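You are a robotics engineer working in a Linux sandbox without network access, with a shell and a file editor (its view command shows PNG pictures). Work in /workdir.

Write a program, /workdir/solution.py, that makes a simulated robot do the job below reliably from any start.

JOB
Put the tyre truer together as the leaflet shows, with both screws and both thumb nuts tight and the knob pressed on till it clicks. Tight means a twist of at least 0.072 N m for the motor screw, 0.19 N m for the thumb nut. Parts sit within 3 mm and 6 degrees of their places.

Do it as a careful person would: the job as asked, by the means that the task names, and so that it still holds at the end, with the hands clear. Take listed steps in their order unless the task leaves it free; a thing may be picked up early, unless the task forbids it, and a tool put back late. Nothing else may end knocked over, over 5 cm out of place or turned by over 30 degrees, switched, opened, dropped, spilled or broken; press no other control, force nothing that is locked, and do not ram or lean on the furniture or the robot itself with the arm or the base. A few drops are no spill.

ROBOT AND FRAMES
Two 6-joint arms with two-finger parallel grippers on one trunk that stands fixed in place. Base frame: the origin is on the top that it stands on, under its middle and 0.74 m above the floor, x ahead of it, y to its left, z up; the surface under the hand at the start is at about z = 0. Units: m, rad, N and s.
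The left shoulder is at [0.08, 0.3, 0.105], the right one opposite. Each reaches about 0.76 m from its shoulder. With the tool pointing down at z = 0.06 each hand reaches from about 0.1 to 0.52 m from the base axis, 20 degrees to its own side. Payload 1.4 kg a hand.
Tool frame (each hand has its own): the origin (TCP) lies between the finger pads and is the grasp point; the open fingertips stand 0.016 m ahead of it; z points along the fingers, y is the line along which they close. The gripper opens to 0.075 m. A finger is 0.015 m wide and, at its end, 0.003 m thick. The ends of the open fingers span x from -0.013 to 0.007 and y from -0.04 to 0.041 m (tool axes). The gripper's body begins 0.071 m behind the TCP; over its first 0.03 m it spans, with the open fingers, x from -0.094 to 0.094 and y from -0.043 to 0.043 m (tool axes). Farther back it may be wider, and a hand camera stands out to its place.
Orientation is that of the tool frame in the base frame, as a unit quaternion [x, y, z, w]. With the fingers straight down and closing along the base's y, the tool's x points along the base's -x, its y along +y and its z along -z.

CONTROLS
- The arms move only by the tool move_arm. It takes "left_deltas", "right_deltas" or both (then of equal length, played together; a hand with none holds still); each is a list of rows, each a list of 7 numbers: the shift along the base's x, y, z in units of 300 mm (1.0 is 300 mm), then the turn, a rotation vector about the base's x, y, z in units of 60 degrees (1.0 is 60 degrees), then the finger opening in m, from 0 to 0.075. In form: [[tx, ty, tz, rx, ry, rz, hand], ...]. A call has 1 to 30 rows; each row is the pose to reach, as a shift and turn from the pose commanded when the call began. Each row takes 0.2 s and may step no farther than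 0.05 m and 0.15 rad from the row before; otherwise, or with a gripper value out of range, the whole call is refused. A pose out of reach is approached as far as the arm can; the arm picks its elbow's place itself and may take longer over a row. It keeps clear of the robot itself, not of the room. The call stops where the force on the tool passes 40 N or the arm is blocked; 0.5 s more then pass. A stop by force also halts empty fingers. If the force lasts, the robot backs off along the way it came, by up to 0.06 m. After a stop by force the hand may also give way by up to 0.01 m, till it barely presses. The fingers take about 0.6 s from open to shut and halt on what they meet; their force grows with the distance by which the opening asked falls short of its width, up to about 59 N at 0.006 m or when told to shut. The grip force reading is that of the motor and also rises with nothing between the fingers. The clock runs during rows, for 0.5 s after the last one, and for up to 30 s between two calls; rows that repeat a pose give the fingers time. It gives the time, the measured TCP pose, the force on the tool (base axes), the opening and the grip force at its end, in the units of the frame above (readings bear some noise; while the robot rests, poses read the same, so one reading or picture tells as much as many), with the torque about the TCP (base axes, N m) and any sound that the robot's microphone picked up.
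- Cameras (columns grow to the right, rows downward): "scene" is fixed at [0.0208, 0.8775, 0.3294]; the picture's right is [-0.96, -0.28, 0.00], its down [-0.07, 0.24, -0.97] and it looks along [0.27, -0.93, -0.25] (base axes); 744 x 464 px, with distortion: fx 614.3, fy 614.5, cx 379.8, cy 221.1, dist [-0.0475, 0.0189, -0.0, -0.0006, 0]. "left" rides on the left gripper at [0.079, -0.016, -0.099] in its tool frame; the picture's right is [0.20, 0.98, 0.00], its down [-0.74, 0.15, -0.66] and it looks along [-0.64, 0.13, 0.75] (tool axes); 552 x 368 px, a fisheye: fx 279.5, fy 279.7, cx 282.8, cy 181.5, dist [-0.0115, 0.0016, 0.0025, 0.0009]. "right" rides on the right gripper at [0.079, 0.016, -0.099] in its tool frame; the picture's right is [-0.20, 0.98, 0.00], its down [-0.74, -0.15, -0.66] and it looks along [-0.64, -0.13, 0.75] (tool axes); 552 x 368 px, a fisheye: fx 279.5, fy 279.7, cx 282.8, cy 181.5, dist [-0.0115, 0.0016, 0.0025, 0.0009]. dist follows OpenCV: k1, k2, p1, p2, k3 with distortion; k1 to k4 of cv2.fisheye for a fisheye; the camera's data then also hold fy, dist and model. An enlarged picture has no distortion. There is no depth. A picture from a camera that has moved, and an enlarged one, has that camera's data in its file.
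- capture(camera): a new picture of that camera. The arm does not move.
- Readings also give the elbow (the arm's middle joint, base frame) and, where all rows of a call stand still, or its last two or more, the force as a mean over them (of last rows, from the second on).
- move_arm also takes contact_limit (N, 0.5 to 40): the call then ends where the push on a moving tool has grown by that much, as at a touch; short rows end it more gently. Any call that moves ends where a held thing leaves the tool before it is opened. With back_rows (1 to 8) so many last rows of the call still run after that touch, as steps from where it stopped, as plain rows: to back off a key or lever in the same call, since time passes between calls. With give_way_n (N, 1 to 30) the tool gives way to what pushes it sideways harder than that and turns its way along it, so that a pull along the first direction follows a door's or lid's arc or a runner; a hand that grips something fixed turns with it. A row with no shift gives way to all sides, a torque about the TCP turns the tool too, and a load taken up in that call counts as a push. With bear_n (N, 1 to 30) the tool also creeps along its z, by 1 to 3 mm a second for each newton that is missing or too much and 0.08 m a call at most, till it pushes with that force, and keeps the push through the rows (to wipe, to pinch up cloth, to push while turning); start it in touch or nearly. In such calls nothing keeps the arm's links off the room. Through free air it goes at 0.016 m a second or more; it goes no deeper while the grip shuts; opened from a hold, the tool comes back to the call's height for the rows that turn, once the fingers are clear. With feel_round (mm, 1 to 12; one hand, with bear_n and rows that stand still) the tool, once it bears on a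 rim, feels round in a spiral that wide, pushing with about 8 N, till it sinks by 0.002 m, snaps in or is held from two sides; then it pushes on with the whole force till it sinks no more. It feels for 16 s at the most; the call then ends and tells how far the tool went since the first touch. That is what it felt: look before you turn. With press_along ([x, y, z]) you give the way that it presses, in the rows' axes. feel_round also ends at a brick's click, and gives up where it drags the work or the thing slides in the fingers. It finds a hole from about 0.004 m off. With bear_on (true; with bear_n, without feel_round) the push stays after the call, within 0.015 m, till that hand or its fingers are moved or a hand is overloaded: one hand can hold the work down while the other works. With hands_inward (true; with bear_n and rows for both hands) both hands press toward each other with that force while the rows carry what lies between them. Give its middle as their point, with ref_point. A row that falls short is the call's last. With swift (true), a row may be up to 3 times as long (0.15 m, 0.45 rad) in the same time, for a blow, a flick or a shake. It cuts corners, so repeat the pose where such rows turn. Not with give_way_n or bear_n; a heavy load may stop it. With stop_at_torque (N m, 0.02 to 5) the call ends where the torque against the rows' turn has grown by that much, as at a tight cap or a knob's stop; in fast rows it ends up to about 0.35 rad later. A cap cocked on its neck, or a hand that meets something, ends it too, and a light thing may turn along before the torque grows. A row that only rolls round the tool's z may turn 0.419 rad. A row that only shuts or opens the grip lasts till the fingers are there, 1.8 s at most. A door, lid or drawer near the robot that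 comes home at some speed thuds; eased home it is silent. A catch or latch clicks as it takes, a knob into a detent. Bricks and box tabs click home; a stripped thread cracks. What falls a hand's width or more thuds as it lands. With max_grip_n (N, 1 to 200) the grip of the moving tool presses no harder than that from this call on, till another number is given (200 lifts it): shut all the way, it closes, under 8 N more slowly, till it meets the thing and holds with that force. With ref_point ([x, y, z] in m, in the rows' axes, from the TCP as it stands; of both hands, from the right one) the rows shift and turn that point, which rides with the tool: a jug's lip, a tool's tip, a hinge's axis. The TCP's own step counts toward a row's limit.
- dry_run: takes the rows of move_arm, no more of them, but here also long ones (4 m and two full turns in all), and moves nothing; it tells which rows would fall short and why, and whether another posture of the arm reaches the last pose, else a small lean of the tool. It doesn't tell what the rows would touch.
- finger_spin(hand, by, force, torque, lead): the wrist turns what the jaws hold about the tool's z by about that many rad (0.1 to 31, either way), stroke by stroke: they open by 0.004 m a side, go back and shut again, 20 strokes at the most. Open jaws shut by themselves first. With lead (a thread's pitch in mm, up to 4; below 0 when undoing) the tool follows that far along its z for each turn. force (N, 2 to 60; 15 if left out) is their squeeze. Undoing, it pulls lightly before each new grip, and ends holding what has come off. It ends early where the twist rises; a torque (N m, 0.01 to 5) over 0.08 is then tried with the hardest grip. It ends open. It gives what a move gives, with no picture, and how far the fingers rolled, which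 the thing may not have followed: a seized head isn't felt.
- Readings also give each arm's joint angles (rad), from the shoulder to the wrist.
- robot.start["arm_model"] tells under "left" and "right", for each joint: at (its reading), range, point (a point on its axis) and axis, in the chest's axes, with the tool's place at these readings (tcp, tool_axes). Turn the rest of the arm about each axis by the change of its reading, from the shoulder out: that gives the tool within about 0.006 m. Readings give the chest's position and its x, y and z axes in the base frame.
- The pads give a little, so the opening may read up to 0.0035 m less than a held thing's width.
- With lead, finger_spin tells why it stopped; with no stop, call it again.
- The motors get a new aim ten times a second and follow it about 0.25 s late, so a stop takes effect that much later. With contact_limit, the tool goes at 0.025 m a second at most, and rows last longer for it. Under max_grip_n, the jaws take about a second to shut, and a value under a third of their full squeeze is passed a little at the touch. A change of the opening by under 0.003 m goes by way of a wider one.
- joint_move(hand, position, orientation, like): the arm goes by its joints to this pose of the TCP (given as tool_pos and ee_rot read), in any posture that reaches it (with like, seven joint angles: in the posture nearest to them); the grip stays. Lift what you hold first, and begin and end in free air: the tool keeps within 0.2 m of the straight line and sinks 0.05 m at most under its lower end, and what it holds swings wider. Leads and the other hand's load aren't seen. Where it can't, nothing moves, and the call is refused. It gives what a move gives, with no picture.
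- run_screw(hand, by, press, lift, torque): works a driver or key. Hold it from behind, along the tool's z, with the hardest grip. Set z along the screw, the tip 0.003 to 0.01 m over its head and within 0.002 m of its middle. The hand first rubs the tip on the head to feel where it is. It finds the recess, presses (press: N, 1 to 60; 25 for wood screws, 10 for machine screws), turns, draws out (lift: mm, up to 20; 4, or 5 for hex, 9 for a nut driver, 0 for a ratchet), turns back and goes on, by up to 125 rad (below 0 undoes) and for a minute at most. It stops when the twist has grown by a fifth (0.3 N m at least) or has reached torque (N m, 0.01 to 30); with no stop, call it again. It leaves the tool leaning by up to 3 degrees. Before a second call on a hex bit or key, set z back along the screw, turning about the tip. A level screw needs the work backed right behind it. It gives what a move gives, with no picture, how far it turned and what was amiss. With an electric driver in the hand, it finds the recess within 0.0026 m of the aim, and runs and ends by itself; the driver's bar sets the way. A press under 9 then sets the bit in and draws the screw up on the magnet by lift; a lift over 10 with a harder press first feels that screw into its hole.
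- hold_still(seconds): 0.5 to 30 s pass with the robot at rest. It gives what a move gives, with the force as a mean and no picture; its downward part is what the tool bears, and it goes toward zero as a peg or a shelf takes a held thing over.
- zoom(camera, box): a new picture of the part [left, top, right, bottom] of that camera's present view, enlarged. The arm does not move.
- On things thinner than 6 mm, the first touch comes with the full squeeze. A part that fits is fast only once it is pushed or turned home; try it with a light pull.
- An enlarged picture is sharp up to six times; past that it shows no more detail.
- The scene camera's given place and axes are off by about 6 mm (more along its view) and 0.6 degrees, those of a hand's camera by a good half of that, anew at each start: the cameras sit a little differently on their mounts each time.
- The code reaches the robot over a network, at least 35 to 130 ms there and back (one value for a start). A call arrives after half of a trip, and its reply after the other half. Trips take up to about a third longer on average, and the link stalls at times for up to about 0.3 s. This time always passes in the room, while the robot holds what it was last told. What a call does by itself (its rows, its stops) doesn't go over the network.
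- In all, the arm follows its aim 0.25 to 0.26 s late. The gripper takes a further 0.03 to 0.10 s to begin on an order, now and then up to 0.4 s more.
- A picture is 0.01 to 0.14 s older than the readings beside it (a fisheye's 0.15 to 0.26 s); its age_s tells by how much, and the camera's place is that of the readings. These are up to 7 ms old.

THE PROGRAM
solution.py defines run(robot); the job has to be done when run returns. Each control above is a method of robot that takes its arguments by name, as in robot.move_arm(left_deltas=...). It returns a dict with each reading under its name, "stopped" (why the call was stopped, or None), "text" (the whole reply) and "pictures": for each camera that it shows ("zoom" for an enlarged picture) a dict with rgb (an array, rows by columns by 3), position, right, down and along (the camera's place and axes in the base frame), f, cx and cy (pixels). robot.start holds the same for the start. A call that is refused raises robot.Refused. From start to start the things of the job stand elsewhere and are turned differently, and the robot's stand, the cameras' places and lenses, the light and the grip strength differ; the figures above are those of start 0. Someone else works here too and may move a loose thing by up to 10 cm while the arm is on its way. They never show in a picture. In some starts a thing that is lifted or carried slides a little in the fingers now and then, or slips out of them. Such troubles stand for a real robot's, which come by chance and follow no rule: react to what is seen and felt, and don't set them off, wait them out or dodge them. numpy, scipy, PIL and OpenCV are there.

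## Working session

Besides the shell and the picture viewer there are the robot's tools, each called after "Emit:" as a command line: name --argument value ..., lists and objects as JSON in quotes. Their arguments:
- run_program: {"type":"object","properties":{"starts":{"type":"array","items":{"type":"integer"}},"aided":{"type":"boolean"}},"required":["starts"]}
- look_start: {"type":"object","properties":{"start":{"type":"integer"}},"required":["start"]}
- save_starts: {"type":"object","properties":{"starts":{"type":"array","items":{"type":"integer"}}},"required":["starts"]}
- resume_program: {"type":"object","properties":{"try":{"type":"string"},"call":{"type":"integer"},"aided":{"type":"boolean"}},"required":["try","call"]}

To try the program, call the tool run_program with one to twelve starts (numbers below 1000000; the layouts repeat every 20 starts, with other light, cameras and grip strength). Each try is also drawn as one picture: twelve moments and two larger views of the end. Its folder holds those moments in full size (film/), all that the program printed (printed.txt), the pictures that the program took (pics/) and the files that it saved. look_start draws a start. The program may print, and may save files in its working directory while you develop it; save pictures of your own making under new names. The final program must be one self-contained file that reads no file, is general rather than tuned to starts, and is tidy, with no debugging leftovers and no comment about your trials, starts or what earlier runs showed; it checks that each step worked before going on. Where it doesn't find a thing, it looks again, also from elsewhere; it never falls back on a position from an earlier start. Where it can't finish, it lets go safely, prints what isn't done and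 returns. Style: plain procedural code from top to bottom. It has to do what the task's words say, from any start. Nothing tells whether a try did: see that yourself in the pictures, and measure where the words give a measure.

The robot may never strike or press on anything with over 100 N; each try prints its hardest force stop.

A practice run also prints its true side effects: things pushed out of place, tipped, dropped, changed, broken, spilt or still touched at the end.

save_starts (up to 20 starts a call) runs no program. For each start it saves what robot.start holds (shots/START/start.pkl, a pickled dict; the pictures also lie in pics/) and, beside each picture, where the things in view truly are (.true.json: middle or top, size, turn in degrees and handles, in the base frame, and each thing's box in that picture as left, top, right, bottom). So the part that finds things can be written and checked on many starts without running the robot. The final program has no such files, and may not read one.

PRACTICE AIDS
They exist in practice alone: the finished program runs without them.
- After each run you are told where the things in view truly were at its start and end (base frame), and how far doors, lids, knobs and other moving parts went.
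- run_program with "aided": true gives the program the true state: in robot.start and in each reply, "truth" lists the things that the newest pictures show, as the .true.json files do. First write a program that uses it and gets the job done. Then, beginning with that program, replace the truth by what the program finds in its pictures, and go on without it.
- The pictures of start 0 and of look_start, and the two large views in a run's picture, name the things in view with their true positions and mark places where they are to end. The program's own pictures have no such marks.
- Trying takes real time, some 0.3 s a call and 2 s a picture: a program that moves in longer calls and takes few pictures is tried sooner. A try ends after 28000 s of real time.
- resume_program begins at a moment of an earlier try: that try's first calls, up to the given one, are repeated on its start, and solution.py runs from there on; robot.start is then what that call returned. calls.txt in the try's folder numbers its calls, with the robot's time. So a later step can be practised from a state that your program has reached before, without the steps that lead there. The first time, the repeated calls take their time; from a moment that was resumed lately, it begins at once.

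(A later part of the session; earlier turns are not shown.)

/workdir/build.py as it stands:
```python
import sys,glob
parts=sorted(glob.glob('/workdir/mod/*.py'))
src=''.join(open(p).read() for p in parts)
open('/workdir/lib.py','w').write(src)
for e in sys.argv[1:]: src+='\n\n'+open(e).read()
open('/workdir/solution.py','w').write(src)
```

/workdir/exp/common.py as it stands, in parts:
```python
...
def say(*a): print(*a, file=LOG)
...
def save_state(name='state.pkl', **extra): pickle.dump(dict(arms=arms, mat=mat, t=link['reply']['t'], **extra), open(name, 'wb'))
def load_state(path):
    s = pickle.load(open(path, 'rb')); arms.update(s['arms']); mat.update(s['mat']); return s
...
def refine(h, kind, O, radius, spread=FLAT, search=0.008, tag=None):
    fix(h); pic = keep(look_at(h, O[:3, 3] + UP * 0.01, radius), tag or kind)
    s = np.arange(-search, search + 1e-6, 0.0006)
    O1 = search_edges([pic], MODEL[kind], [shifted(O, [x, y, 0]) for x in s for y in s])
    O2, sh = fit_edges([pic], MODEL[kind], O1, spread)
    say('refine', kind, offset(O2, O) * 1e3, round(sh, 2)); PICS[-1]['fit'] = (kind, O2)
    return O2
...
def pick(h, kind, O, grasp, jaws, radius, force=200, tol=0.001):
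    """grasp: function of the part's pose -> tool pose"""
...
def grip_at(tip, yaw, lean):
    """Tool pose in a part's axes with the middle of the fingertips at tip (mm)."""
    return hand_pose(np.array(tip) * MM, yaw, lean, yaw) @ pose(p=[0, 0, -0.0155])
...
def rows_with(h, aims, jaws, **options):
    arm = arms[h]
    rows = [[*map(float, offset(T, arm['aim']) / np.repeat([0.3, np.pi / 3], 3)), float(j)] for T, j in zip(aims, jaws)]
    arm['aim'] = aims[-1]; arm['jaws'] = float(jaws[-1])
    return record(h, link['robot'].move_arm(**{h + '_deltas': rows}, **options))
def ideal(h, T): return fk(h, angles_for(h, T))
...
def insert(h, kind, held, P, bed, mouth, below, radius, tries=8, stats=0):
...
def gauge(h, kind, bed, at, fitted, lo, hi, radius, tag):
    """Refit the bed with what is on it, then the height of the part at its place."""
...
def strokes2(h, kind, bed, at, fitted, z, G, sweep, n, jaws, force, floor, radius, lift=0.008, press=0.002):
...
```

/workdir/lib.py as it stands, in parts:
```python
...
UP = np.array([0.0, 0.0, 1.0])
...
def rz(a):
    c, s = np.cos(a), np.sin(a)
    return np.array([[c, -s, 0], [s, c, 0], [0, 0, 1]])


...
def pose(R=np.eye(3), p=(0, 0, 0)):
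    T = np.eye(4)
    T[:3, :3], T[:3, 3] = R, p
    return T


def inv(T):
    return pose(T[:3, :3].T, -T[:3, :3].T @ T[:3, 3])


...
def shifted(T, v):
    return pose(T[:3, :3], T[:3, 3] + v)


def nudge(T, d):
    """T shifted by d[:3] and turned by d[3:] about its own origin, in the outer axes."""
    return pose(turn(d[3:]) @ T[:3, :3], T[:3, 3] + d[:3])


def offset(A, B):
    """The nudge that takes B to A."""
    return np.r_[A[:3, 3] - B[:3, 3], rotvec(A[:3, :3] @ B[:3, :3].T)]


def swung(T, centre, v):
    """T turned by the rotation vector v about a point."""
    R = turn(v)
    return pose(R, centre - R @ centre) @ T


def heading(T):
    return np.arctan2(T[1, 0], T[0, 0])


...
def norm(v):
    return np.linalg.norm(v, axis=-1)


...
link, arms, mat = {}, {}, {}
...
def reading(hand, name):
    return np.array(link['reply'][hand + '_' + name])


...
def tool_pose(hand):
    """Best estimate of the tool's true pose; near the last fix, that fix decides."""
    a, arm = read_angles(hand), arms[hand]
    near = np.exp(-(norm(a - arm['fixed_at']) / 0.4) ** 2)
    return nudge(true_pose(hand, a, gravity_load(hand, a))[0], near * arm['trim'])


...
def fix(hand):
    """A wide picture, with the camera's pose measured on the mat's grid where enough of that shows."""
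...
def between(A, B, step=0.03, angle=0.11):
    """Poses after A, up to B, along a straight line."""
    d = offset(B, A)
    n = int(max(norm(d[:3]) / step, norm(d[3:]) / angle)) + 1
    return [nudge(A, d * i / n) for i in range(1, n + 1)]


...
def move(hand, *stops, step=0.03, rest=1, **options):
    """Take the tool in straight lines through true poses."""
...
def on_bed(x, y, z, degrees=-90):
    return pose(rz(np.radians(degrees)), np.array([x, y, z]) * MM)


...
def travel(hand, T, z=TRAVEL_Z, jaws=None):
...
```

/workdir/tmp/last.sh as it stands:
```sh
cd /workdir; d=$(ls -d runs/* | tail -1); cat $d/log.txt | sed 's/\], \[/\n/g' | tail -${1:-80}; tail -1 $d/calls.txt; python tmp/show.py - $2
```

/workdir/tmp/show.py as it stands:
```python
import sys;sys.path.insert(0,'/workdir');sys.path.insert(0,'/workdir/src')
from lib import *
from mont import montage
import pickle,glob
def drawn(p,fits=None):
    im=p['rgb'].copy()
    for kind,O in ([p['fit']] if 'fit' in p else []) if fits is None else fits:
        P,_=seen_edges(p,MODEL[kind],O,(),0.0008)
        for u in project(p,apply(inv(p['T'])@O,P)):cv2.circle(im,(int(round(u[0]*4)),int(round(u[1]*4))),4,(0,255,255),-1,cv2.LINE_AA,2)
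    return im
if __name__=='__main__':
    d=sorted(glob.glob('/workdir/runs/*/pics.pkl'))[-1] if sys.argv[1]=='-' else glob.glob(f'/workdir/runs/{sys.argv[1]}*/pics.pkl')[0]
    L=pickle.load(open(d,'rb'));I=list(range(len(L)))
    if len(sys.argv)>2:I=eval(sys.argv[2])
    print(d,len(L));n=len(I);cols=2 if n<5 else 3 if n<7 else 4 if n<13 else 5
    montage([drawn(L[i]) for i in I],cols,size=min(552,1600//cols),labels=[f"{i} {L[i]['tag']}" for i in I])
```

Emit:
resume_program --try "023_start0" --call 184

```text
start 0: the program crashed; ended at 198 s after 2 calls; force stops 0; side effects: none; picture: runs/024_start0/film.png
truly, at the start (base frame, m): truer motor middle [0.389, 0.254, 0.027], turned 161.0 degrees; wheel spindle middle [0.475, -0.292, 0.021], turned -177.0 degrees; spindle clamp middle [0.195, 0.158, 0.013], turned 172.0 degrees; abrasive block middle [0.274, -0.212, 0.025], turned -9.0 degrees; motor screw middle [0.464, 0.151, 0.014], turned 57.0 degrees; motor screw middle [0.291, 0.353, 0.014], turned 135.0 degrees; thumb nut middle [0.357, -0.308, 0.013], turned -19.0 degrees; thumb nut middle [0.458, -0.184, 0.013], turned -9.0 degrees; speed knob middle [0.255, 0.203, 0.014], turned -146.0 degrees; stubby screwdriver middle [0.389, 0.371, 0.054], turned 76.0 degrees; truer bed middle [0.378, 0.075, 0.043], turned -90.0 degrees; truer work board middle [0.37, 0.075, 0.02], turned -90.0 degrees; truer leaflet middle [0.645, 0.058, 0.133], turned -91.0 degrees
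truly, at the end (base frame, m): truer motor middle [0.389, 0.255, 0.027], turned 158.0 degrees; wheel spindle middle [0.475, -0.296, 0.021], turned -177.0 degrees; spindle clamp middle [0.195, 0.158, 0.013], turned 172.0 degrees; abrasive block middle [0.274, -0.212, 0.025], turned -9.0 degrees; motor screw middle [0.464, 0.151, 0.014], turned 57.0 degrees; motor screw middle [0.291, 0.353, 0.014], turned 135.0 degrees; thumb nut middle [0.357, -0.308, 0.013], turned -18.0 degrees; thumb nut middle [0.458, -0.184, 0.013], turned -9.0 degrees; speed knob middle [0.417, 0.132, 0.05], turned -146.0 degrees; stubby screwdriver middle [0.389, 0.371, 0.054], turned 75.0 degrees; truer bed middle [0.378, 0.075, 0.043], turned -90.0 degrees; truer work board middle [0.37, 0.075, 0.02], turned -90.0 degrees; truer leaflet middle [0.645, 0.058, 0.133], turned -91.0 degrees
Traceback (most recent call last):
  File "solution.py", line 902, in run
    try: main(robot)
         ~~~~^^^^^^^
  File "solution.py", line 946, in main
    bed = strokes2(h, 'screw', bed, at, fitted, z, grip_at([0, 0, 8], 0, 0), 1.25, 22, 0.016, 20, 0.006 + 0.0206 + 0.0155 + 0.001, 0.035)
  File "solution.py", line 924, in strokes2
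    A = arc(tool_pose(h), lag); trim = np.r_[0, 0, -0.002, 0, 0, 0]
  File "solution.py", line 922, in arc
    def arc(T, trim): return [nudge(ideal(h, swung(T, (bed @ at)[:3, 3], -UP * a)), trim) for a in np.linspace(0, sweep, m + 1)]
                                    ~~~~~^^^^^^^^^^^^^^^^^^^^^^^^^^^^^^^^^^^^^^^^^
  File "solution.py", line 853, in ideal
    def ideal(h, T): return fk(h, angles_for(h, T))
                            ~~^^^^^^^^^^^^^^^^^^^^^
  File "solution.py", line 102, in fk
    return chain(hand, a)[0]
           ~~~~~^^^^^^^^^
  File "solution.py", line 92, in chain
    R0, p0 = rz(a[0]), shoulder(hand)
                ~^^^
TypeError: 'NoneType' object is not subscriptable
```

```bash
cd /workdir && sh tmp/last.sh 100 "[0,1,2,4,6,8,10,12,14,16,19,22]"
```

```text
    bed moved [ 0.22 -0.25 -0.84] 0.24 part [ 0.  0. -2.] 0.0
lag [  33.67 -189.6  -121.08  104.56  462.59 2952.02]
186 198.3 s zoom
/workdir/runs/024_start0/pics.pkl 1Traceback (most recent call last):
  File "/workdir/tmp/show.py", line 16, in <module>
    montage([drawn(L[i]) for i in I],cols,size=min(552,1600//cols),labels=[f"{i} {L[i]['tag']}" for i in I])
                   ~^^^
IndexError: list index out of range
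```

```bash
cd /workdir && sed -n 74,122p runs/024_start0/calls.txt | cut -c1-200 | paste - <(sed -n 74,122p runs/023_start0/calls.txt | cut -c1-200) | column -t -s$'\t' | head -60; python - <<'E'
import pickle
s=pickle.load(open('/workdir/runs/024_start0/steps.pkl','rb'))
print(type(s),len(s)); print(str(s[85])[:600])
E
```

```text
bash: column: command not found
Traceback (most recent call last):
  File "<stdin>", line 2, in <module>
FileNotFoundError: [Errno 2] No such file or directory: '/workdir/runs/024_start0/steps.pkl'
```

```bash
cd /workdir && ls runs/024_start0 runs/023_start0; paste <(sed -n 74,122p runs/024_start0/calls.txt | cut -c1-80) <(sed -n 74,122p runs/023_start0/calls.txt | cut -c1-80) | grep -v zoom | head -40; python - <<'E'
import pickle
s=pickle.load(open('/workdir/runs/023_start0/steps.pkl','rb'))
print(type(s),len(s)); print(str(s[85] if isinstance(s,list) else list(s))[:600])
E
```

```text
runs/023_start0:
calls.txt
film
film.png
log.txt
pics
pics.pkl
printed.txt
solution.py
state.pkl

runs/024_start0:
calls.txt
film
film.png
log.txt
pics
pics.pkl
printed.txt
solution.py
74 81.5 s move_arm	74 81.5 s move_arm
77 82.9 s move_arm	77 82.9 s move_arm
78 85.5 s move_arm	78 85.5 s move_arm
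80 88.2 s move_arm	80 88.2 s move_arm
82 90.3 s move_arm	82 90.3 s move_arm
85 91.8 s move_arm	85 91.8 s move_arm
87 98.5 s move_arm	87 98.5 s move_arm
88 99.5 s move_arm	88 99.5 s move_arm
92 102.5 s move_arm	92 102.5 s move_arm
95 104.0 s move_arm	95 104.0 s move_arm
97 105.4 s move_arm	97 105.4 s move_arm
99 106.7 s move_arm	99 106.7 s move_arm
102 108.1 s move_arm	102 108.1 s move_arm
104 109.7 s move_arm	104 109.7 s move_arm
106 111.1 s move_arm	106 111.1 s move_arm
109 112.5 s move_arm	109 112.5 s move_arm
111 113.8 s move_arm	111 113.8 s move_arm
113 115.2 s move_arm	113 115.2 s move_arm
116 116.6 s move_arm	116 116.6 s move_arm
118 118.1 s move_arm	118 118.1 s move_arm
119 119.3 s move_arm	119 119.3 s move_arm
121 116.1 s move_arm	121 123.8 s move_armTraceback (most recent call last):
  File "<stdin>", line 2, in <module>
FileNotFoundError: [Errno 2] No such file or directory: '/workdir/runs/023_start0/steps.pkl'
```

```bash
cd /workdir && cat > exp/e7.py <<'E'
def main(robot):
    link.update(robot=robot, reply=robot.start)
    s = load_state('/workdir/runs/014_start0/state.pkl'); W, bed = s['W'], s['bed']; h = 'left'
    O = pose(rz(-0.3), W['screw'][0][:3, 3])
    g = lambda O: pose(rz(-0.9), O[:3, 3]) @ grip_at([0, 0, 8], 0, 0.0)
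    held, O = pick(h, 'screw', O, g, 0.02, 0.02, force=30, tol=0.0006)
    held[:3, :3] = held[:3, :3] @ rz(-0.9 - heading(O))
    P = bed @ on_bed(52, -18, 16, 70); T = shifted(P, UP * 0.012) @ inv(held)
    travel(h, shifted(T, UP * 0.008), 0.11)
    bed = refine(h, 'bed', bed, 0.1, search=0.001)
    P = bed @ on_bed(52, -18, 16, 70)
    insert(h, 'screw', held, P, bed, 0.0046, 0.006, 0.02, tries=30, stats=0)
    at = on_bed(52, -18, 16, 70); fitted = [('motor', on_bed(52, -38, 16))]
    fix(h); bed, z = gauge(h, 'screw', bed, at, fitted, -0.002, 0.003, 0.035, 'first')
    bed = strokes2(h, 'screw', bed, at, fitted, z, grip_at([0, 0, 8], 0, 0), 1.25, 22, 0.016, 20, 0.006 + 0.0206 + 0.0155 + 0.001, 0.035)
    move(h, shifted(tool_pose(h), UP * 0.02)); save_state(W=W, bed=bed)
E
python build.py exp/common.py exp/e7.py
```

```text
(no output)
```

Emit:
resume_program --try "014_start0" --call 120

```text
start 0: the program ran to its end; ended at 351 s after 123 calls; force stops 0; side effects: truer motor is still touched; picture: runs/025_start0/film.png
truly, at the start (base frame, m): truer motor middle [0.389, 0.254, 0.027], turned 161.0 degrees; wheel spindle middle [0.475, -0.292, 0.021], turned -177.0 degrees; spindle clamp middle [0.195, 0.158, 0.013], turned 172.0 degrees; abrasive block middle [0.274, -0.212, 0.025], turned -9.0 degrees; motor screw middle [0.464, 0.151, 0.014], turned 57.0 degrees; motor screw middle [0.291, 0.353, 0.014], turned 135.0 degrees; thumb nut middle [0.357, -0.308, 0.013], turned -19.0 degrees; thumb nut middle [0.458, -0.184, 0.013], turned -9.0 degrees; speed knob middle [0.255, 0.203, 0.014], turned -146.0 degrees; stubby screwdriver middle [0.389, 0.371, 0.054], turned 76.0 degrees; truer bed middle [0.378, 0.075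, 0.043], turned -90.0 degrees; truer work board middle [0.37, 0.075, 0.02], turned -90.0 degrees; truer leaflet middle [0.645, 0.058, 0.133], turned -91.0 degrees
truly, at the end (base frame, m): truer motor middle [0.407, 0.041, 0.044], turned -89.0 degrees; wheel spindle middle [0.475, -0.296, 0.021], turned -177.0 degrees; spindle clamp middle [0.195, 0.158, 0.013], turned 171.0 degrees; abrasive block middle [0.274, -0.213, 0.025], turned -9.0 degrees; motor screw middle [0.427, 0.056, 0.025], turned 103.0 degrees; motor screw middle [0.291, 0.353, 0.014], turned 135.0 degrees; thumb nut middle [0.356, -0.308, 0.013], turned -19.0 degrees; thumb nut middle [0.457, -0.184, 0.013], turned -9.0 degrees; speed knob middle [0.415, 0.131, 0.05], turned -147.0 degrees; truer bed middle [0.375, 0.075, 0.043], turned -91.0 degrees; truer work board middle [0.369, 0.075, 0.02], turned -90.0 degrees; truer leaflet middle [0.645, 0.058, 0.133], turned -91.0 degrees; stubby screwdriver middle [0.387, 0.371, 0.054], turned 44.0 degrees
```

```bash
cd /workdir && sh tmp/last.sh 110 "[-23,-22,-21,-19,-17,-15,-13,-11,-9,-7,-4,-1]"
```

```text
refine screw [ 0.83 -0.01  0.   -0.    0.   -0.01] 0.96
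  settle True [  0.3   -1.6    0.86  -0.49 -10.79  -1.14]
  settle True [ 0.58 -0.06  0.46  0.98  1.69 -2.76]
grasp t 132.9 stop None p [468.94 154.27  28.95] F [-0.3 -0.5 -1.3] gap 7.7 46.2 {}
in hand [ 0.39 -0.    0.16  1.05 -3.82  0.02] 0.96
lift t 134.2 stop None p [469.25 153.58  48.37] F [-3.5  0.5 -1. ] gap 7.7 46.1 {}
in hand [-0.03  0.02  0.09  0.7  -3.29 -0.  ] 0.9
refine bed [-0.21  0.06 -0.   -0.   -0.    1.35] 0.73
  hover [-1.93 -0.77 -2.43  1.04  6.63 -7.71]
  hover [ 0.67  0.2   0.85 -0.95  0.71  4.29]
  try True [ 0.12 -0.26  0.59 -1.44  1.22 -3.23] F [1.2 1.4 1.1] None
    bed moved [-0.31  0.08  1.66] 0.86 part [ 0.08 -0.01 -0.33] 0.97
lag [-1.09 -0.87 -2.4  -1.15  8.25 -6.22]
0 turned [ 0.58 -0.58 -0.54 -6.04  0.22  4.66] F [-3.8  2.3 -0.3] tq [-0.01  0.04  0.11] 0.0077 45.5
    bed moved [-0.48 -0.54  5.65] 0.89 part [ 0.22 -0.02 -0.16] 0.79
    err [-1.1   1.16  1.15 -1.48  5.37 11.47] trim [-0.55  0.58 -1.42]
1 turned [ 1.23  1.28 -0.76 -3.49  3.36 15.31] F [-2.2  2.2 -0.5] tq [0.01 0.01 0.03] 0.0077 43.3
    bed moved [-0.07 -0.01  5.55] 0.89 part [ 0.14 -0.01 -0.42] 0.59
    err [-1.05  0.75  0.62  0.08  3.2   7.69] trim [-1.08  0.95 -1.12]
2 turned [  0.63   0.96  -1.17 -11.4   -0.84  17.95] F [-10.1   6.2  -0.1] tq [-0.08 -0.03  0.07] 0.0079 28.2
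    bed moved [-0.34  0.03  3.04] 0.86 part [ 0.12 -0.01 -0.88] 0.57
    err [-0.88 -0.25 -1.17 -3.57  4.1   2.05] trim [-1.51  0.83 -1.7 ]
3 turned [  0.92   0.08  -2.03 -10.13  -1.16  19.44] F [-3.6  1.6 -0.2] tq [-0.01  0.08  0.04] 0.0079 25.7
    bed moved [-0.15 -0.06  1.79] 0.87 part [ 0.13 -0.01 -1.15] 0.54
    err [-1.18 -0.49  0.2   2.36  5.27 -7.49] trim [-2.1   0.59 -1.6 ]
4 turned [  0.92   0.07  -0.79 -10.98  -6.48   8.08] F [ 1.2 -0.7  0.9] tq [-0.01  0.09  0.04] 0.0079 25.6
    bed moved [-0.18 -0.14  5.48] 0.86 part [ 0.04 -0.01 -2.15] 0.59
    err [-1.13 -0.96 -1.17 -1.98  5.2  -1.03] trim [-2.67  0.11 -2.19]
5 turned [  0.87  -0.71  -0.88 -10.63  -6.38  11.21] F [ 0.4  0.8 -0.2] tq [-0.03  0.06  0.09] 0.0079 23.8
    bed moved [-0.27 -0.01 -0.16] 0.86 part [ 0.04  0.01 -1.88] 0.6
    err [-1.29 -0.38 -0.1   1.89  4.68 -6.8 ] trim [-3.31 -0.08 -2.24]
6 turned [ 1.04  0.18 -0.25 -9.98 -6.28  9.48] F [1.5 0.1 2. ] tq [0.05 0.05 0.04] 0.0079 22.6
    bed moved [ 0.26  0.16 -0.06] 0.87 part [ 0.06 -0.01 -2.6 ] 0.58
    err [-1.22 -1.6  -0.57 -6.19  4.47 -2.49] trim [-3.93 -0.88 -2.52]
    err [-1.11 -1.5  -0.52 -4.96  5.72 -4.81] trim [-4.48 -1.63 -2.78]
7 turned [-0.92 -0.97 -0.22 -5.24 -1.43  5.69] F [-4.4  2.7 -0.8] tq [ 0.01 -0.06  0.04] 0.0079 22.8
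    bed moved [-0.09 -0.17 -0.19] 0.9 part [ 0.07 -0.01 -2.54] 0.62
    err [-1.23 -1.36 -0.56 -0.45  6.88 -0.43] trim [-5.09 -2.31 -3.06]
8 turned [-0.93 -0.28 -0.33 -8.36 -1.34  6.  ] F [-3.5  2.4 -0.5] tq [-0.04  0.    0.01] 0.0082 20.3
    bed moved [-0.16  0.05  0.02] 0.86 part [ 0.06 -0.01 -2.55] 0.63
    err [-1.32  0.27 -0.69 -1.51  4.17 -0.27] trim [-5.75 -2.17 -3.41]
9 turned [ -0.5   -0.09  -0.31 -13.7    6.73  15.76] F [-4.3  3.1  0. ] tq [-0.03 -0.07  0.06] 0.0079 21.4
    bed moved [-0.21  0.1  -0.88] 0.87 part [ 0.06 -0.   -2.76] 0.65
    err [-1.15 -2.11 -0.52 -2.81 -1.94 -4.09] trim [-6.33 -3.23 -3.67]
    err [-1.33 -1.97 -0.52  1.3   3.97 -7.62] trim [-7.   -4.21 -3.93]
    err [-1.15  0.65 -0.73  2.64  5.5  -0.22] trim [-7.57 -3.89 -4.29]
10 turned [ -0.5   -0.24  -0.51 -10.7   -2.76   2.97] F [-2.7  1.8  0.6] tq [0.05 0.06 0.06] 0.0079 22.5
    bed moved [-0.05  0.07  0.46] 0.86 part [ 0.04 -0.   -3.17] 0.59
    err [-1.24 -0.86 -0.74  0.24  0.55  3.27] trim [-8.19 -4.32 -4.66]
11 turned [ -0.91  -0.74  -0.41 -16.27  -8.    10.22] F [-4.9  3.8 -0.1] tq [-0.05 -0.02  0.05] 0.0079 23.7
    bed moved [ 0.01  0.02 -1.43] 0.87 part [ 0.07 -0.   -2.91] 0.68
    err [-1.21 -1.07 -0.56 -7.4   4.34 -1.72] trim [-8.8  -4.85 -4.94]
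12 turned [ -1.3   -0.88  -0.17 -13.34   2.4   10.58] F [-3.2  3.5  0.5] tq [0.03 0.01 0.01] 0.0077 40.9
    bed moved [-0.06 -0.08 -0.38] 0.87 part [ 0.01  0.   -3.12] 0.66
    err [-1.11 -0.78 -0.59 -5.79  1.55  3.22] trim [-9.35 -5.24 -5.23]
13 turned [ -1.3   -0.48  -0.19 -17.26   0.03  11.86] F [-4.1  2.   1.5] tq [ 0.04 -0.07  0.06] 0.0079 28.1
    bed moved [-0.13 -0.06 -0.14] 0.86 part [ 0.04  0.   -3.31] 0.64
    err [-1.16 -1.77 -0.69 -2.52  4.78  0.87] trim [-9.93 -6.13 -5.58]
    err [-0.99 -1.68 -0.67 -0.81  8.78 -1.22] trim [-10.43  -6.97  -5.92]
14 turned [-3.29 -1.02 -0.4  -8.93 -0.47  7.53] F [-6.6  4.6  0. ] tq [-0.01 -0.12  0.03] 0.0079 29.0
    bed moved [-0.21  0.   -0.41] 0.87 part [ 0.05 -0.   -3.24] 0.54
    err [-1.18 -0.58 -0.45 -3.76  2.85 -4.36] trim [-11.02  -7.26  -6.14]
15 turned [ -2.22  -0.97  -0.13 -13.85   2.39  10.75] F [-1.4  1.6  2.8] tq [-0.02  0.    0.07] 0.0079 22.9
    bed moved [-0.    0.09  0.34] 0.85 part [ 0.09 -0.   -3.59] 0.58
    err [-1.24 -1.06 -0.52  0.53  4.05 -2.78] trim [-11.64  -7.79  -6.4 ]
16 turned [ -2.77  -1.07  -0.21 -17.12  -5.28  10.05] F [-3.2  3.4  1.7] tq [ 0.07 -0.11  0.06] 0.0079 41.3
    bed moved [-0.05 -0.04  0.29] 0.85 part [ 0.07 -0.   -3.88] 0.64
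    err [-1.22 -1.2  -0.51  0.13  6.17 -4.18] trim [-12.25  -8.38  -6.66]
17 turned [-3.16 -1.35 -0.29 -7.17 -0.23  0.36] F [0.  2.2 2.5] tq [-0.01 -0.1   0.03] 0.0079 28.1
    bed moved [-0.41  0.03 -1.34] 0.84 part [ 0.06 -0.   -4.01] 0.63
    err [-1.22 -1.66 -0.63 -3.56 11.63  1.95] trim [-12.86  -9.21  -6.98]
    err [-1.35 -1.14 -0.62 -6.75  2.32 -5.51] trim [-13.53  -9.78  -7.29]
18 turned [ -3.63  -1.25  -0.32 -14.84  11.05  -3.96] F [1.7 2.  2.9] tq [0.02 0.04 0.06] 0.0079 26.4
    bed moved [ 0.03  0.02 -1.01] 0.87 part [ 0.08 -0.   -4.14] 0.58
    err [-1.2  -1.14 -0.56 -2.66  1.78  4.08] trim [-14.13 -10.35  -7.57]
19 turned [ -3.97  -1.48  -0.42 -12.02   5.07   2.8 ] F [4.7 0.8 4.1] tq [ 0.11 -0.04  0.01] 0.0079 23.4
    bed moved [-0.19 -0.1  -1.14] 0.87 part [ 0.03  0.   -4.15] 0.64
    err [-1.21  0.42 -0.43 -1.83  0.82 -4.44] trim [-14.73 -10.14  -7.79]
20 turned [ -4.52  -0.99  -0.03 -14.86  11.84  -2.92] F [-1.1  3.9  1.2] tq [0.07 0.01 0.05] 0.0079 28.6
    bed moved [-0.08  0.07 -2.26] 0.86 part [ 0.03 -0.   -4.46] 0.6
    err [-1.14 -1.05 -0.67  0.81  3.53 -3.23] trim [-15.31 -10.67  -8.12]
21 turned [ -3.7   -1.22  -0.5  -15.22  -7.68  -0.82] F [-7.6  7.9  0.3] tq [ 0.03 -0.12  0.05] 0.0079 29.0
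    bed moved [-0.2  -0.09  0.44] 0.84 part [ 0.06 -0.   -4.63] 0.62
    err [-1.15 -1.42 -0.67 -5.08  2.9  -2.18] trim [-15.88 -11.38  -8.46]
243 350.7 s move_arm
/workdir/runs/025_start0/pics.pkl 27
```

View /workdir/tmp/a.png

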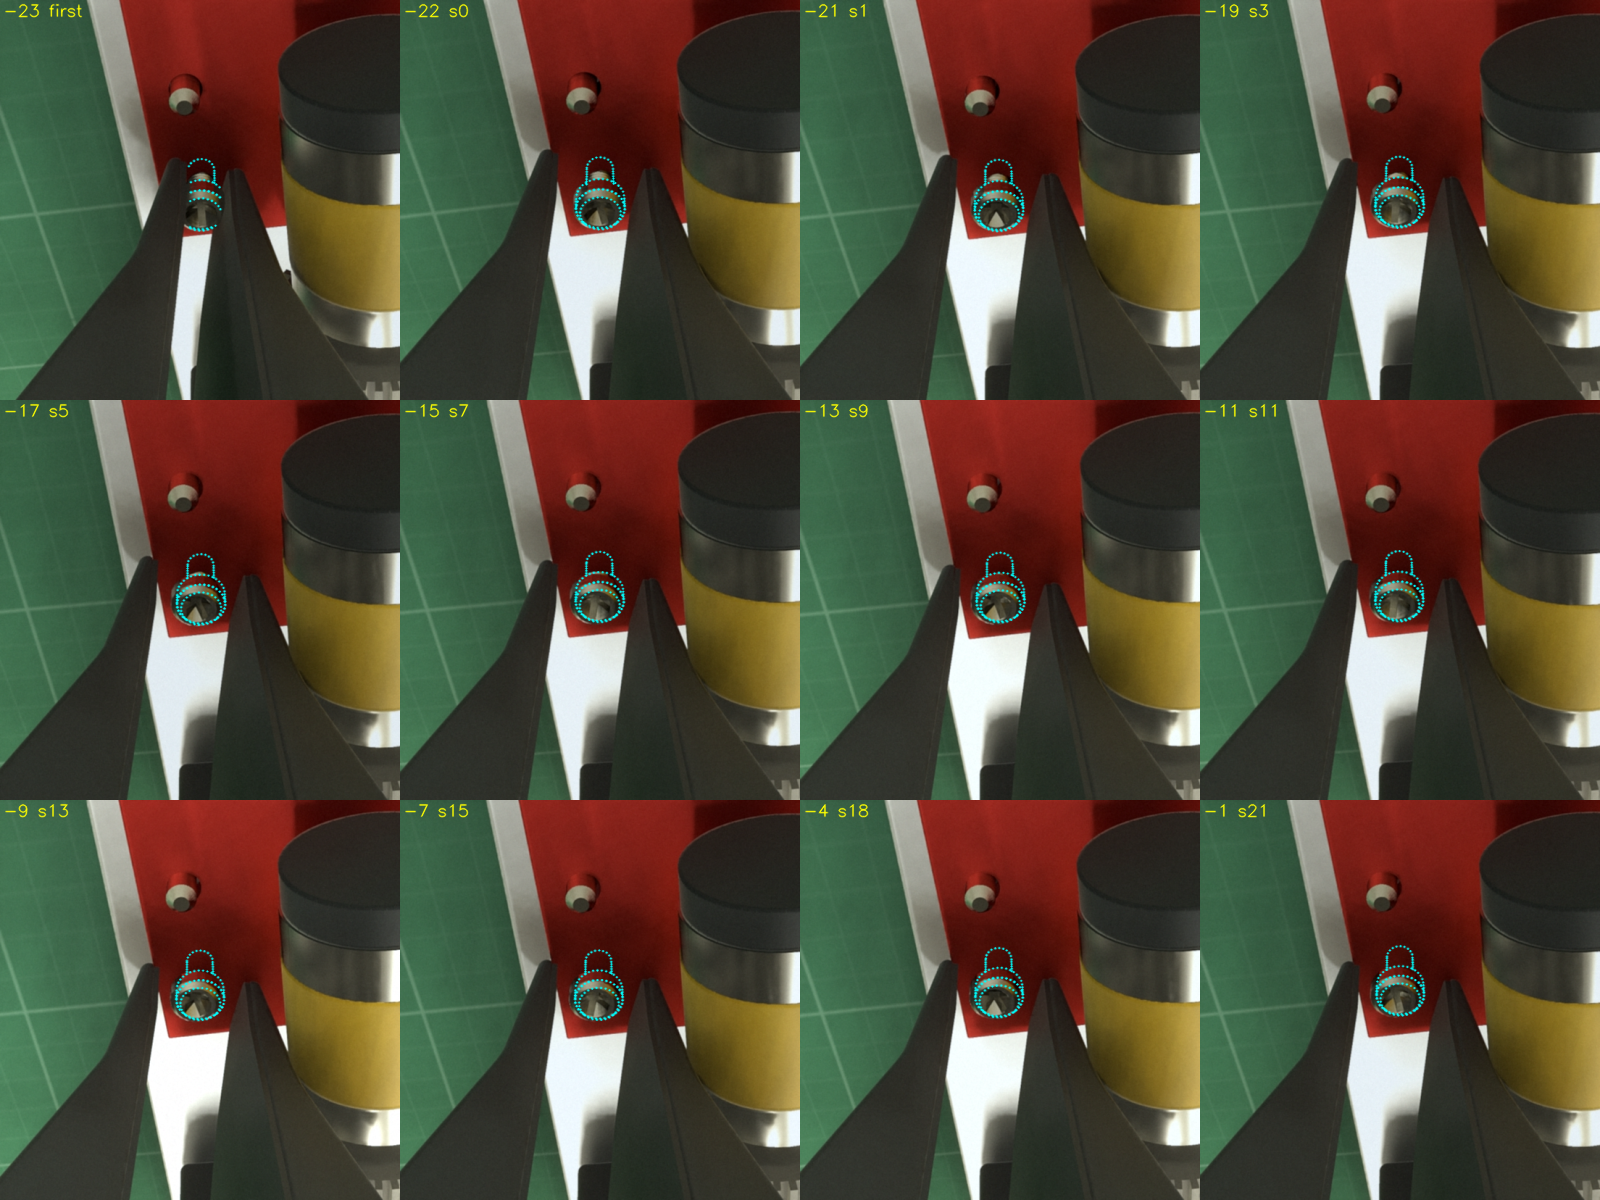

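```bash
cd /workdir && cat >> exp/common.py <<'E'
def true_thing(name, near):
    L = [t for t in link['reply'].get('truth', {}).get('things', []) if t['name'] == name] if isinstance(link['reply'].get('truth'), dict) else [t for t in link['reply'].get('truth', []) if t['name'] == name]
    return min(L, key=lambda t: norm(np.array(t['centre'][:2]) - near[:2])) if L else None
def strokes3(h, kind, name, bed, at, fitted, z, G, sweep, plan, jaws, floor, radius, lift=0.008, press=0.001):
    m = int(sweep / 0.14) + 1
    def start():
        T = shifted(bed @ at, UP * z) @ G; T[2, 3] = max(T[2, 3], floor); return T
    def arc(T, trim): return [nudge(ideal(h, swung(T, (bed @ at)[:3, 3], -UP * a)), trim) for a in np.linspace(0, sweep, m + 1)]
    lag = offset(arms[h]['aim'], ideal(h, tool_pose(h))); say('lag', lag * 1e3); lag[2] = max(lag[2], -0.005)
    A = arc(tool_pose(h), lag); trim = np.r_[0, 0, -0.002, 0, 0, 0]; stops = 0
    for i in range(60):
        shut, tq = plan[min(stops, len(plan) - 1)]
        T0 = tool_pose(h); c = (bed @ at)[:3, 3]
        ok = rows_with(h, A[:1] * 2 + [shifted(a, -UP * press) for a in A[1:] + A[-1:]], [shut] * (m + 3), max_grip_n=200, stop_at_torque=tq)
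        done = -offset(tool_pose(h), T0)[5]
        say(i, 'turned', round(np.degrees(done)), 'F', reading(h, 'force'), 'tq', reading(h, 'wrist_torque'), reading(h, 'finger_gap'), reading(h, 'finger_force'), (shut, tq), link['reply'].get('heard'))
        if z < -0.004: stops += 1
        now = arms[h]['aim']; T = start(); A = arc(T, trim); up = [shifted(a, UP * lift) for a in A[:int(np.clip(done / sweep * m + 0.5, 0, m)) + 1][::-1]]
        seq = [now] * 2 + between(now, up[0]) + up + [shifted(A[0], UP * lift * u) for u in (1, 0.7, 0.4, 0.2, 0, 0)]
        rows_with(h, seq[:30], [jaws] * len(seq))
        fix(h); r = link['robot'].capture(camera=h) if z < -0.004 else None
        bed, z = gauge(h, kind, bed, at, fitted, z - 0.001, z + 0.0007, radius, f's{i}'); T = start()
        if r:
            link['reply'] = r; t = true_thing(name, c); say('    truth', t and (t['centre'], t['yaw']))
        for k in range(3):
            if k: fix(h)
            e = offset(T, tool_pose(h)); trim += 0.5 * e; trim[:3] = np.clip(trim[:3], -0.005, 0.005); say('    err', e * 1e3, 'trim', trim[:3] * 1e3)
            if norm(e[:2]) < 0.002 and -0.0012 < e[2] < 0.0025: break
            A = arc(T, trim); seq = [shifted(A[0], UP * lift * u) for u in (1, 1, 1, 0.7, 0.4, 0.2, 0, 0)]; rows_with(h, seq, [jaws] * len(seq))
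        if stops >= len(plan): break
    return bed
E
cat > exp/e7.py <<'E'
def main(robot):
    link.update(robot=robot, reply=robot.start)
    s = load_state('/workdir/runs/014_start0/state.pkl'); W, bed = s['W'], s['bed']; h = 'left'
    O = pose(rz(-0.3), W['screw'][0][:3, 3])
    g = lambda O: pose(rz(-0.9), O[:3, 3]) @ grip_at([0, 0, 8], 0, 0.0)
    held, O = pick(h, 'screw', O, g, 0.02, 0.02, force=30, tol=0.0006)
    held[:3, :3] = held[:3, :3] @ rz(-0.9 - heading(O))
    at = on_bed(52, -18, 16, 60); fitted = [('motor', on_bed(52, -38, 16))]
    P = bed @ at; T = shifted(P, UP * 0.012) @ inv(held)
    travel(h, shifted(T, UP * 0.008), 0.11)
    bed = refine(h, 'bed', bed, 0.1, search=0.001)
    insert(h, 'screw', held, bed @ at, bed, 0.0046, 0.006, 0.02, tries=30, stats=0)
    fix(h); bed, z = gauge(h, 'screw', bed, at, fitted, -0.002, 0.003, 0.035, 'first')
    plan = [(0.0065, 0.1)] * 6 + [(0.006, 0.13)] * 2 + [(0.005, 0.16)] * 2 + [(0.004, 0.2)] * 2 + [(0.003, 0.3)] * 2 + [(0.0, 0.5)] * 2
    bed = strokes3(h, 'screw', 'motor screw', bed, at, fitted, z, grip_at([0, 0, 8], 0, 0), 1.9, plan, 0.0135, 0.006 + 0.0206 + 0.0155 + 0.0003, 0.035)
    move(h, shifted(tool_pose(h), UP * 0.02)); save_state(W=W, bed=bed)
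E
python build.py exp/common.py exp/e7.py
```

```text
(no output)
```

Emit:
resume_program --try "014_start0" --call 120 --aided true

```text
start 0: the program crashed; ended at 157 s after 29 calls; force stops 0; side effects: truer motor is still touched; picture: runs/026_start0/film.png
truly, at the start (base frame, m): truer motor middle [0.389, 0.254, 0.027], turned 161.0 degrees; wheel spindle middle [0.475, -0.292, 0.021], turned -177.0 degrees; spindle clamp middle [0.195, 0.158, 0.013], turned 172.0 degrees; abrasive block middle [0.274, -0.212, 0.025], turned -9.0 degrees; motor screw middle [0.464, 0.151, 0.014], turned 57.0 degrees; motor screw middle [0.291, 0.353, 0.014], turned 135.0 degrees; thumb nut middle [0.357, -0.308, 0.013], turned -19.0 degrees; thumb nut middle [0.458, -0.184, 0.013], turned -9.0 degrees; speed knob middle [0.255, 0.203, 0.014], turned -146.0 degrees; stubby screwdriver middle [0.389, 0.371, 0.054], turned 76.0 degrees; truer bed middle [0.378, 0.075, 0.043], turned -90.0 degrees; truer work board middle [0.37, 0.075, 0.02], turned -90.0 degrees; truer leaflet middle [0.645, 0.058, 0.133], turned -91.0 degrees
truly, at the end (base frame, m): truer motor middle [0.411, 0.041, 0.043], turned -90.0 degrees; wheel spindle middle [0.475, -0.296, 0.021], turned -177.0 degrees; spindle clamp middle [0.195, 0.158, 0.013], turned 172.0 degrees; abrasive block middle [0.274, -0.212, 0.025], turned -9.0 degrees; motor screw middle [0.43, 0.056, 0.028], turned 59.0 degrees; motor screw middle [0.291, 0.353, 0.014], turned 135.0 degrees; thumb nut middle [0.357, -0.308, 0.013], turned -18.0 degrees; thumb nut middle [0.458, -0.184, 0.013], turned -9.0 degrees; speed knob middle [0.417, 0.132, 0.05], turned -147.0 degrees; truer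 bed middle [0.378, 0.075, 0.043], turned -90.0 degrees; truer work board middle [0.37, 0.075, 0.02], turned -90.0 degrees; truer leaflet middle [0.645, 0.058, 0.133], turned -91.0 degrees; stubby screwdriver middle [0.388, 0.371, 0.054], turned 73.0 degrees
Traceback (most recent call last):
  File "solution.py", line 902, in run
    try: main(robot)
         ~~~~^^^^^^^
  File "solution.py", line 986, in main
    bed = strokes3(h, 'screw', 'motor screw', bed, at, fitted, z, grip_at([0, 0, 8], 0, 0), 1.9, plan, 0.0135, 0.006 + 0.0206 + 0.0155 + 0.0003, 0.035)
  File "solution.py", line 952, in strokes3
    ok = rows_with(h, A[:1] * 2 + [shifted(a, -UP * press) for a in A[1:] + A[-1:]], [shut] * (m + 3), max_grip_n=200, stop_at_torque=tq)
  File "solution.py", line 852, in rows_with
    return record(h, link['robot'].move_arm(**{h + '_deltas': rows}, **options))
                     ~~~~~~~~~~~~~~~~~~~~~~^^^^^^^^^^^^^^^^^^^^^^^^^^^^^^^^^^^^
Refused: row 1 steps farther than a row can; nothing moved
```

```bash
cd /workdir && sh tmp/last.sh 140 "[-23,-19,-15,-11,-7,-1]" | cut -c1-190
```

```text
refine screw [ 0.98 -0.01  0.   -0.    0.   -0.01] 0.95
  settle True [ 0.28 -1.74  0.57  4.04 -1.38 -7.39]
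  settle True [-0.35  0.04 -0.55  5.1   0.1  -3.48]
grasp t 133.0 stop None p [469.14 154.57  27.6 ] F [ 1.8  0.1 -0.9] gap 7.7 44.0 {}
in hand [ 0.73 -0.02  0.11 -1.74 -0.02 -0.01] 0.96
lift t 134.3 stop None p [468.97 154.48  45.09] F [-2.2  0.9 -1.5] gap 7.7 44.1 {}
in hand [-0.02 -0.01  0.05 -0.   -0.52  0.  ] 0.91
refine bed [-0.2   0.21  0.   -0.    0.    1.31] 0.7
  hover [-1.67 -0.67 -2.44  3.93  7.37 -5.02]
  hover [ 0.79  0.04  1.11 -1.12 -1.82  1.1 ]
  try True [-0.15 -0.2  -0.66 -4.25  1.66  0.27] F [ 6.3 -3.7  1.8] None
    bed moved [-0.33 -0.11 -6.35] 0.97 part [ 0.08 -0.02  1.52] 0.92
lag [-0.83 -0.88 -2.93 -1.77  7.73 -2.69]
0 turned 109 F [-6.7  3.9  0.3] tq [ 0.   -0.08  0.06] 0.0077 44.4 (0.0065, 0.1) None
CUT None {'left hand out of reach, approached as far as the arm can': 'row 3 (row 3: joint 4 at its end (1 is at the shoulder); short by 0.008 m and 0.0 rad)'} aim [-0.45  0.76 -0.47 -0.23 -
    bed moved [ 0.44 -0.6   0.53] 0.75 part [0.06 0.09 0.14] 0.73
    err [   0.88   -1.3     2.      8.2    11.54 1898.76] trim [ 0.44 -0.65 -1.  ]
148 156.7 s zoom
/workdir/runs/026_start0/pics.pkl 6Traceback (most recent call last):
  File "/workdir/tmp/show.py", line 16, in <module>
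    montage([drawn(L[i]) for i in I],cols,size=min(552,1600//cols),labels=[f"{i} {L[i]['tag']}" for i in I])
                   ~^^^
IndexError: list index out of range
```

```bash
cd /workdir && sed -i 's/grip_at(\[0, 0, 8\], 0, 0.0)/grip_at([0, 0, 8], 0, 0.17)/; s/grip_at(\[0, 0, 8\], 0, 0), 1.9, plan, 0.0135, 0.006 + 0.0206 + 0.0155 + 0.0003/grip_at([0, 0, 8], 0, 0.17), 1.9, plan, 0.0135, 0.006 + 0.0206 + 0.0153 + 0.0009 + 0.0003/' exp/e7.py && python build.py exp/common.py exp/e7.py
```

```text
(no output)
```

Emit:
resume_program --try "014_start0" --call 120 --aided true

```text
start 0: the program crashed; ended at 437 s after 151 calls; force stops 0; side effects: truer motor is still touched; picture: runs/027_start0/film.png
truly, at the start (base frame, m): truer motor middle [0.389, 0.254, 0.027], turned 161.0 degrees; wheel spindle middle [0.475, -0.292, 0.021], turned -177.0 degrees; spindle clamp middle [0.195, 0.158, 0.013], turned 172.0 degrees; abrasive block middle [0.274, -0.212, 0.025], turned -9.0 degrees; motor screw middle [0.464, 0.151, 0.014], turned 57.0 degrees; motor screw middle [0.291, 0.353, 0.014], turned 135.0 degrees; thumb nut middle [0.357, -0.308, 0.013], turned -19.0 degrees; thumb nut middle [0.458, -0.184, 0.013], turned -9.0 degrees; speed knob middle [0.255, 0.203, 0.014], turned -146.0 degrees; stubby screwdriver middle [0.389, 0.371, 0.054], turned 76.0 degrees; truer bed middle [0.378, 0.075, 0.043], turned -90.0 degrees; truer work board middle [0.37, 0.075, 0.02], turned -90.0 degrees; truer leaflet middle [0.645, 0.058, 0.133], turned -91.0 degrees
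truly, at the end (base frame, m): truer motor middle [0.41, 0.041, 0.043], turned -89.0 degrees; wheel spindle middle [0.475, -0.296, 0.021], turned -177.0 degrees; spindle clamp middle [0.195, 0.158, 0.013], turned 171.0 degrees; abrasive block middle [0.274, -0.213, 0.025], turned -9.0 degrees; motor screw middle [0.429, 0.056, 0.025], turned -154.0 degrees; motor screw middle [0.291, 0.353, 0.014], turned 135.0 degrees; thumb nut middle [0.356, -0.308, 0.013], turned -19.0 degrees; thumb nut middle [0.458, -0.184, 0.013], turned -9.0 degrees; speed knob middle [0.416, 0.131, 0.05], turned -147.0 degrees; truer bed middle [0.377, 0.075, 0.043], turned -90.0 degrees; truer work board middle [0.37, 0.075, 0.02], turned -90.0 degrees; truer leaflet middle [0.645, 0.058, 0.133], turned -91.0 degrees; stubby screwdriver middle [0.387, 0.371, 0.054], turned 30.0 degrees
Traceback (most recent call last):
  File "solution.py", line 902, in run
    try: main(robot)
         ~~~~^^^^^^^
  File "solution.py", line 986, in main
    bed = strokes3(h, 'screw', 'motor screw', bed, at, fitted, z, grip_at([0, 0, 8], 0, 0.17), 1.9, plan, 0.0135, 0.006 + 0.0206 + 0.0153 + 0.0009 + 0.0003, 0.035)
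  File "solution.py", line 965, in strokes3
    e = offset(T, tool_pose(h)); trim += 0.5 * e; trim[:3] = np.clip(trim[:3], -0.005, 0.005); say('    err', e * 1e3, 'trim', trim[:3] * 1e3)
                  ~~~~~~~~~^^^
  File "solution.py", line 503, in tool_pose
    a, arm = read_angles(hand), arms[hand]
             ~~~~~~~~~~~^^^^^^
  File "solution.py", line 496, in read_angles
    q, s = reading(hand, 'joint angles'), SIDE[hand]
           ~~~~~~~^^^^^^^^^^^^^^^^^^^^^^
  File "solution.py", line 447, in reading
    return np.array(link['reply'][hand + '_' + name])
                    ~~~~~~~~~~~~~^^^^^^^^^^^^^^^^^^^
KeyError: 'left_joint angles'
```

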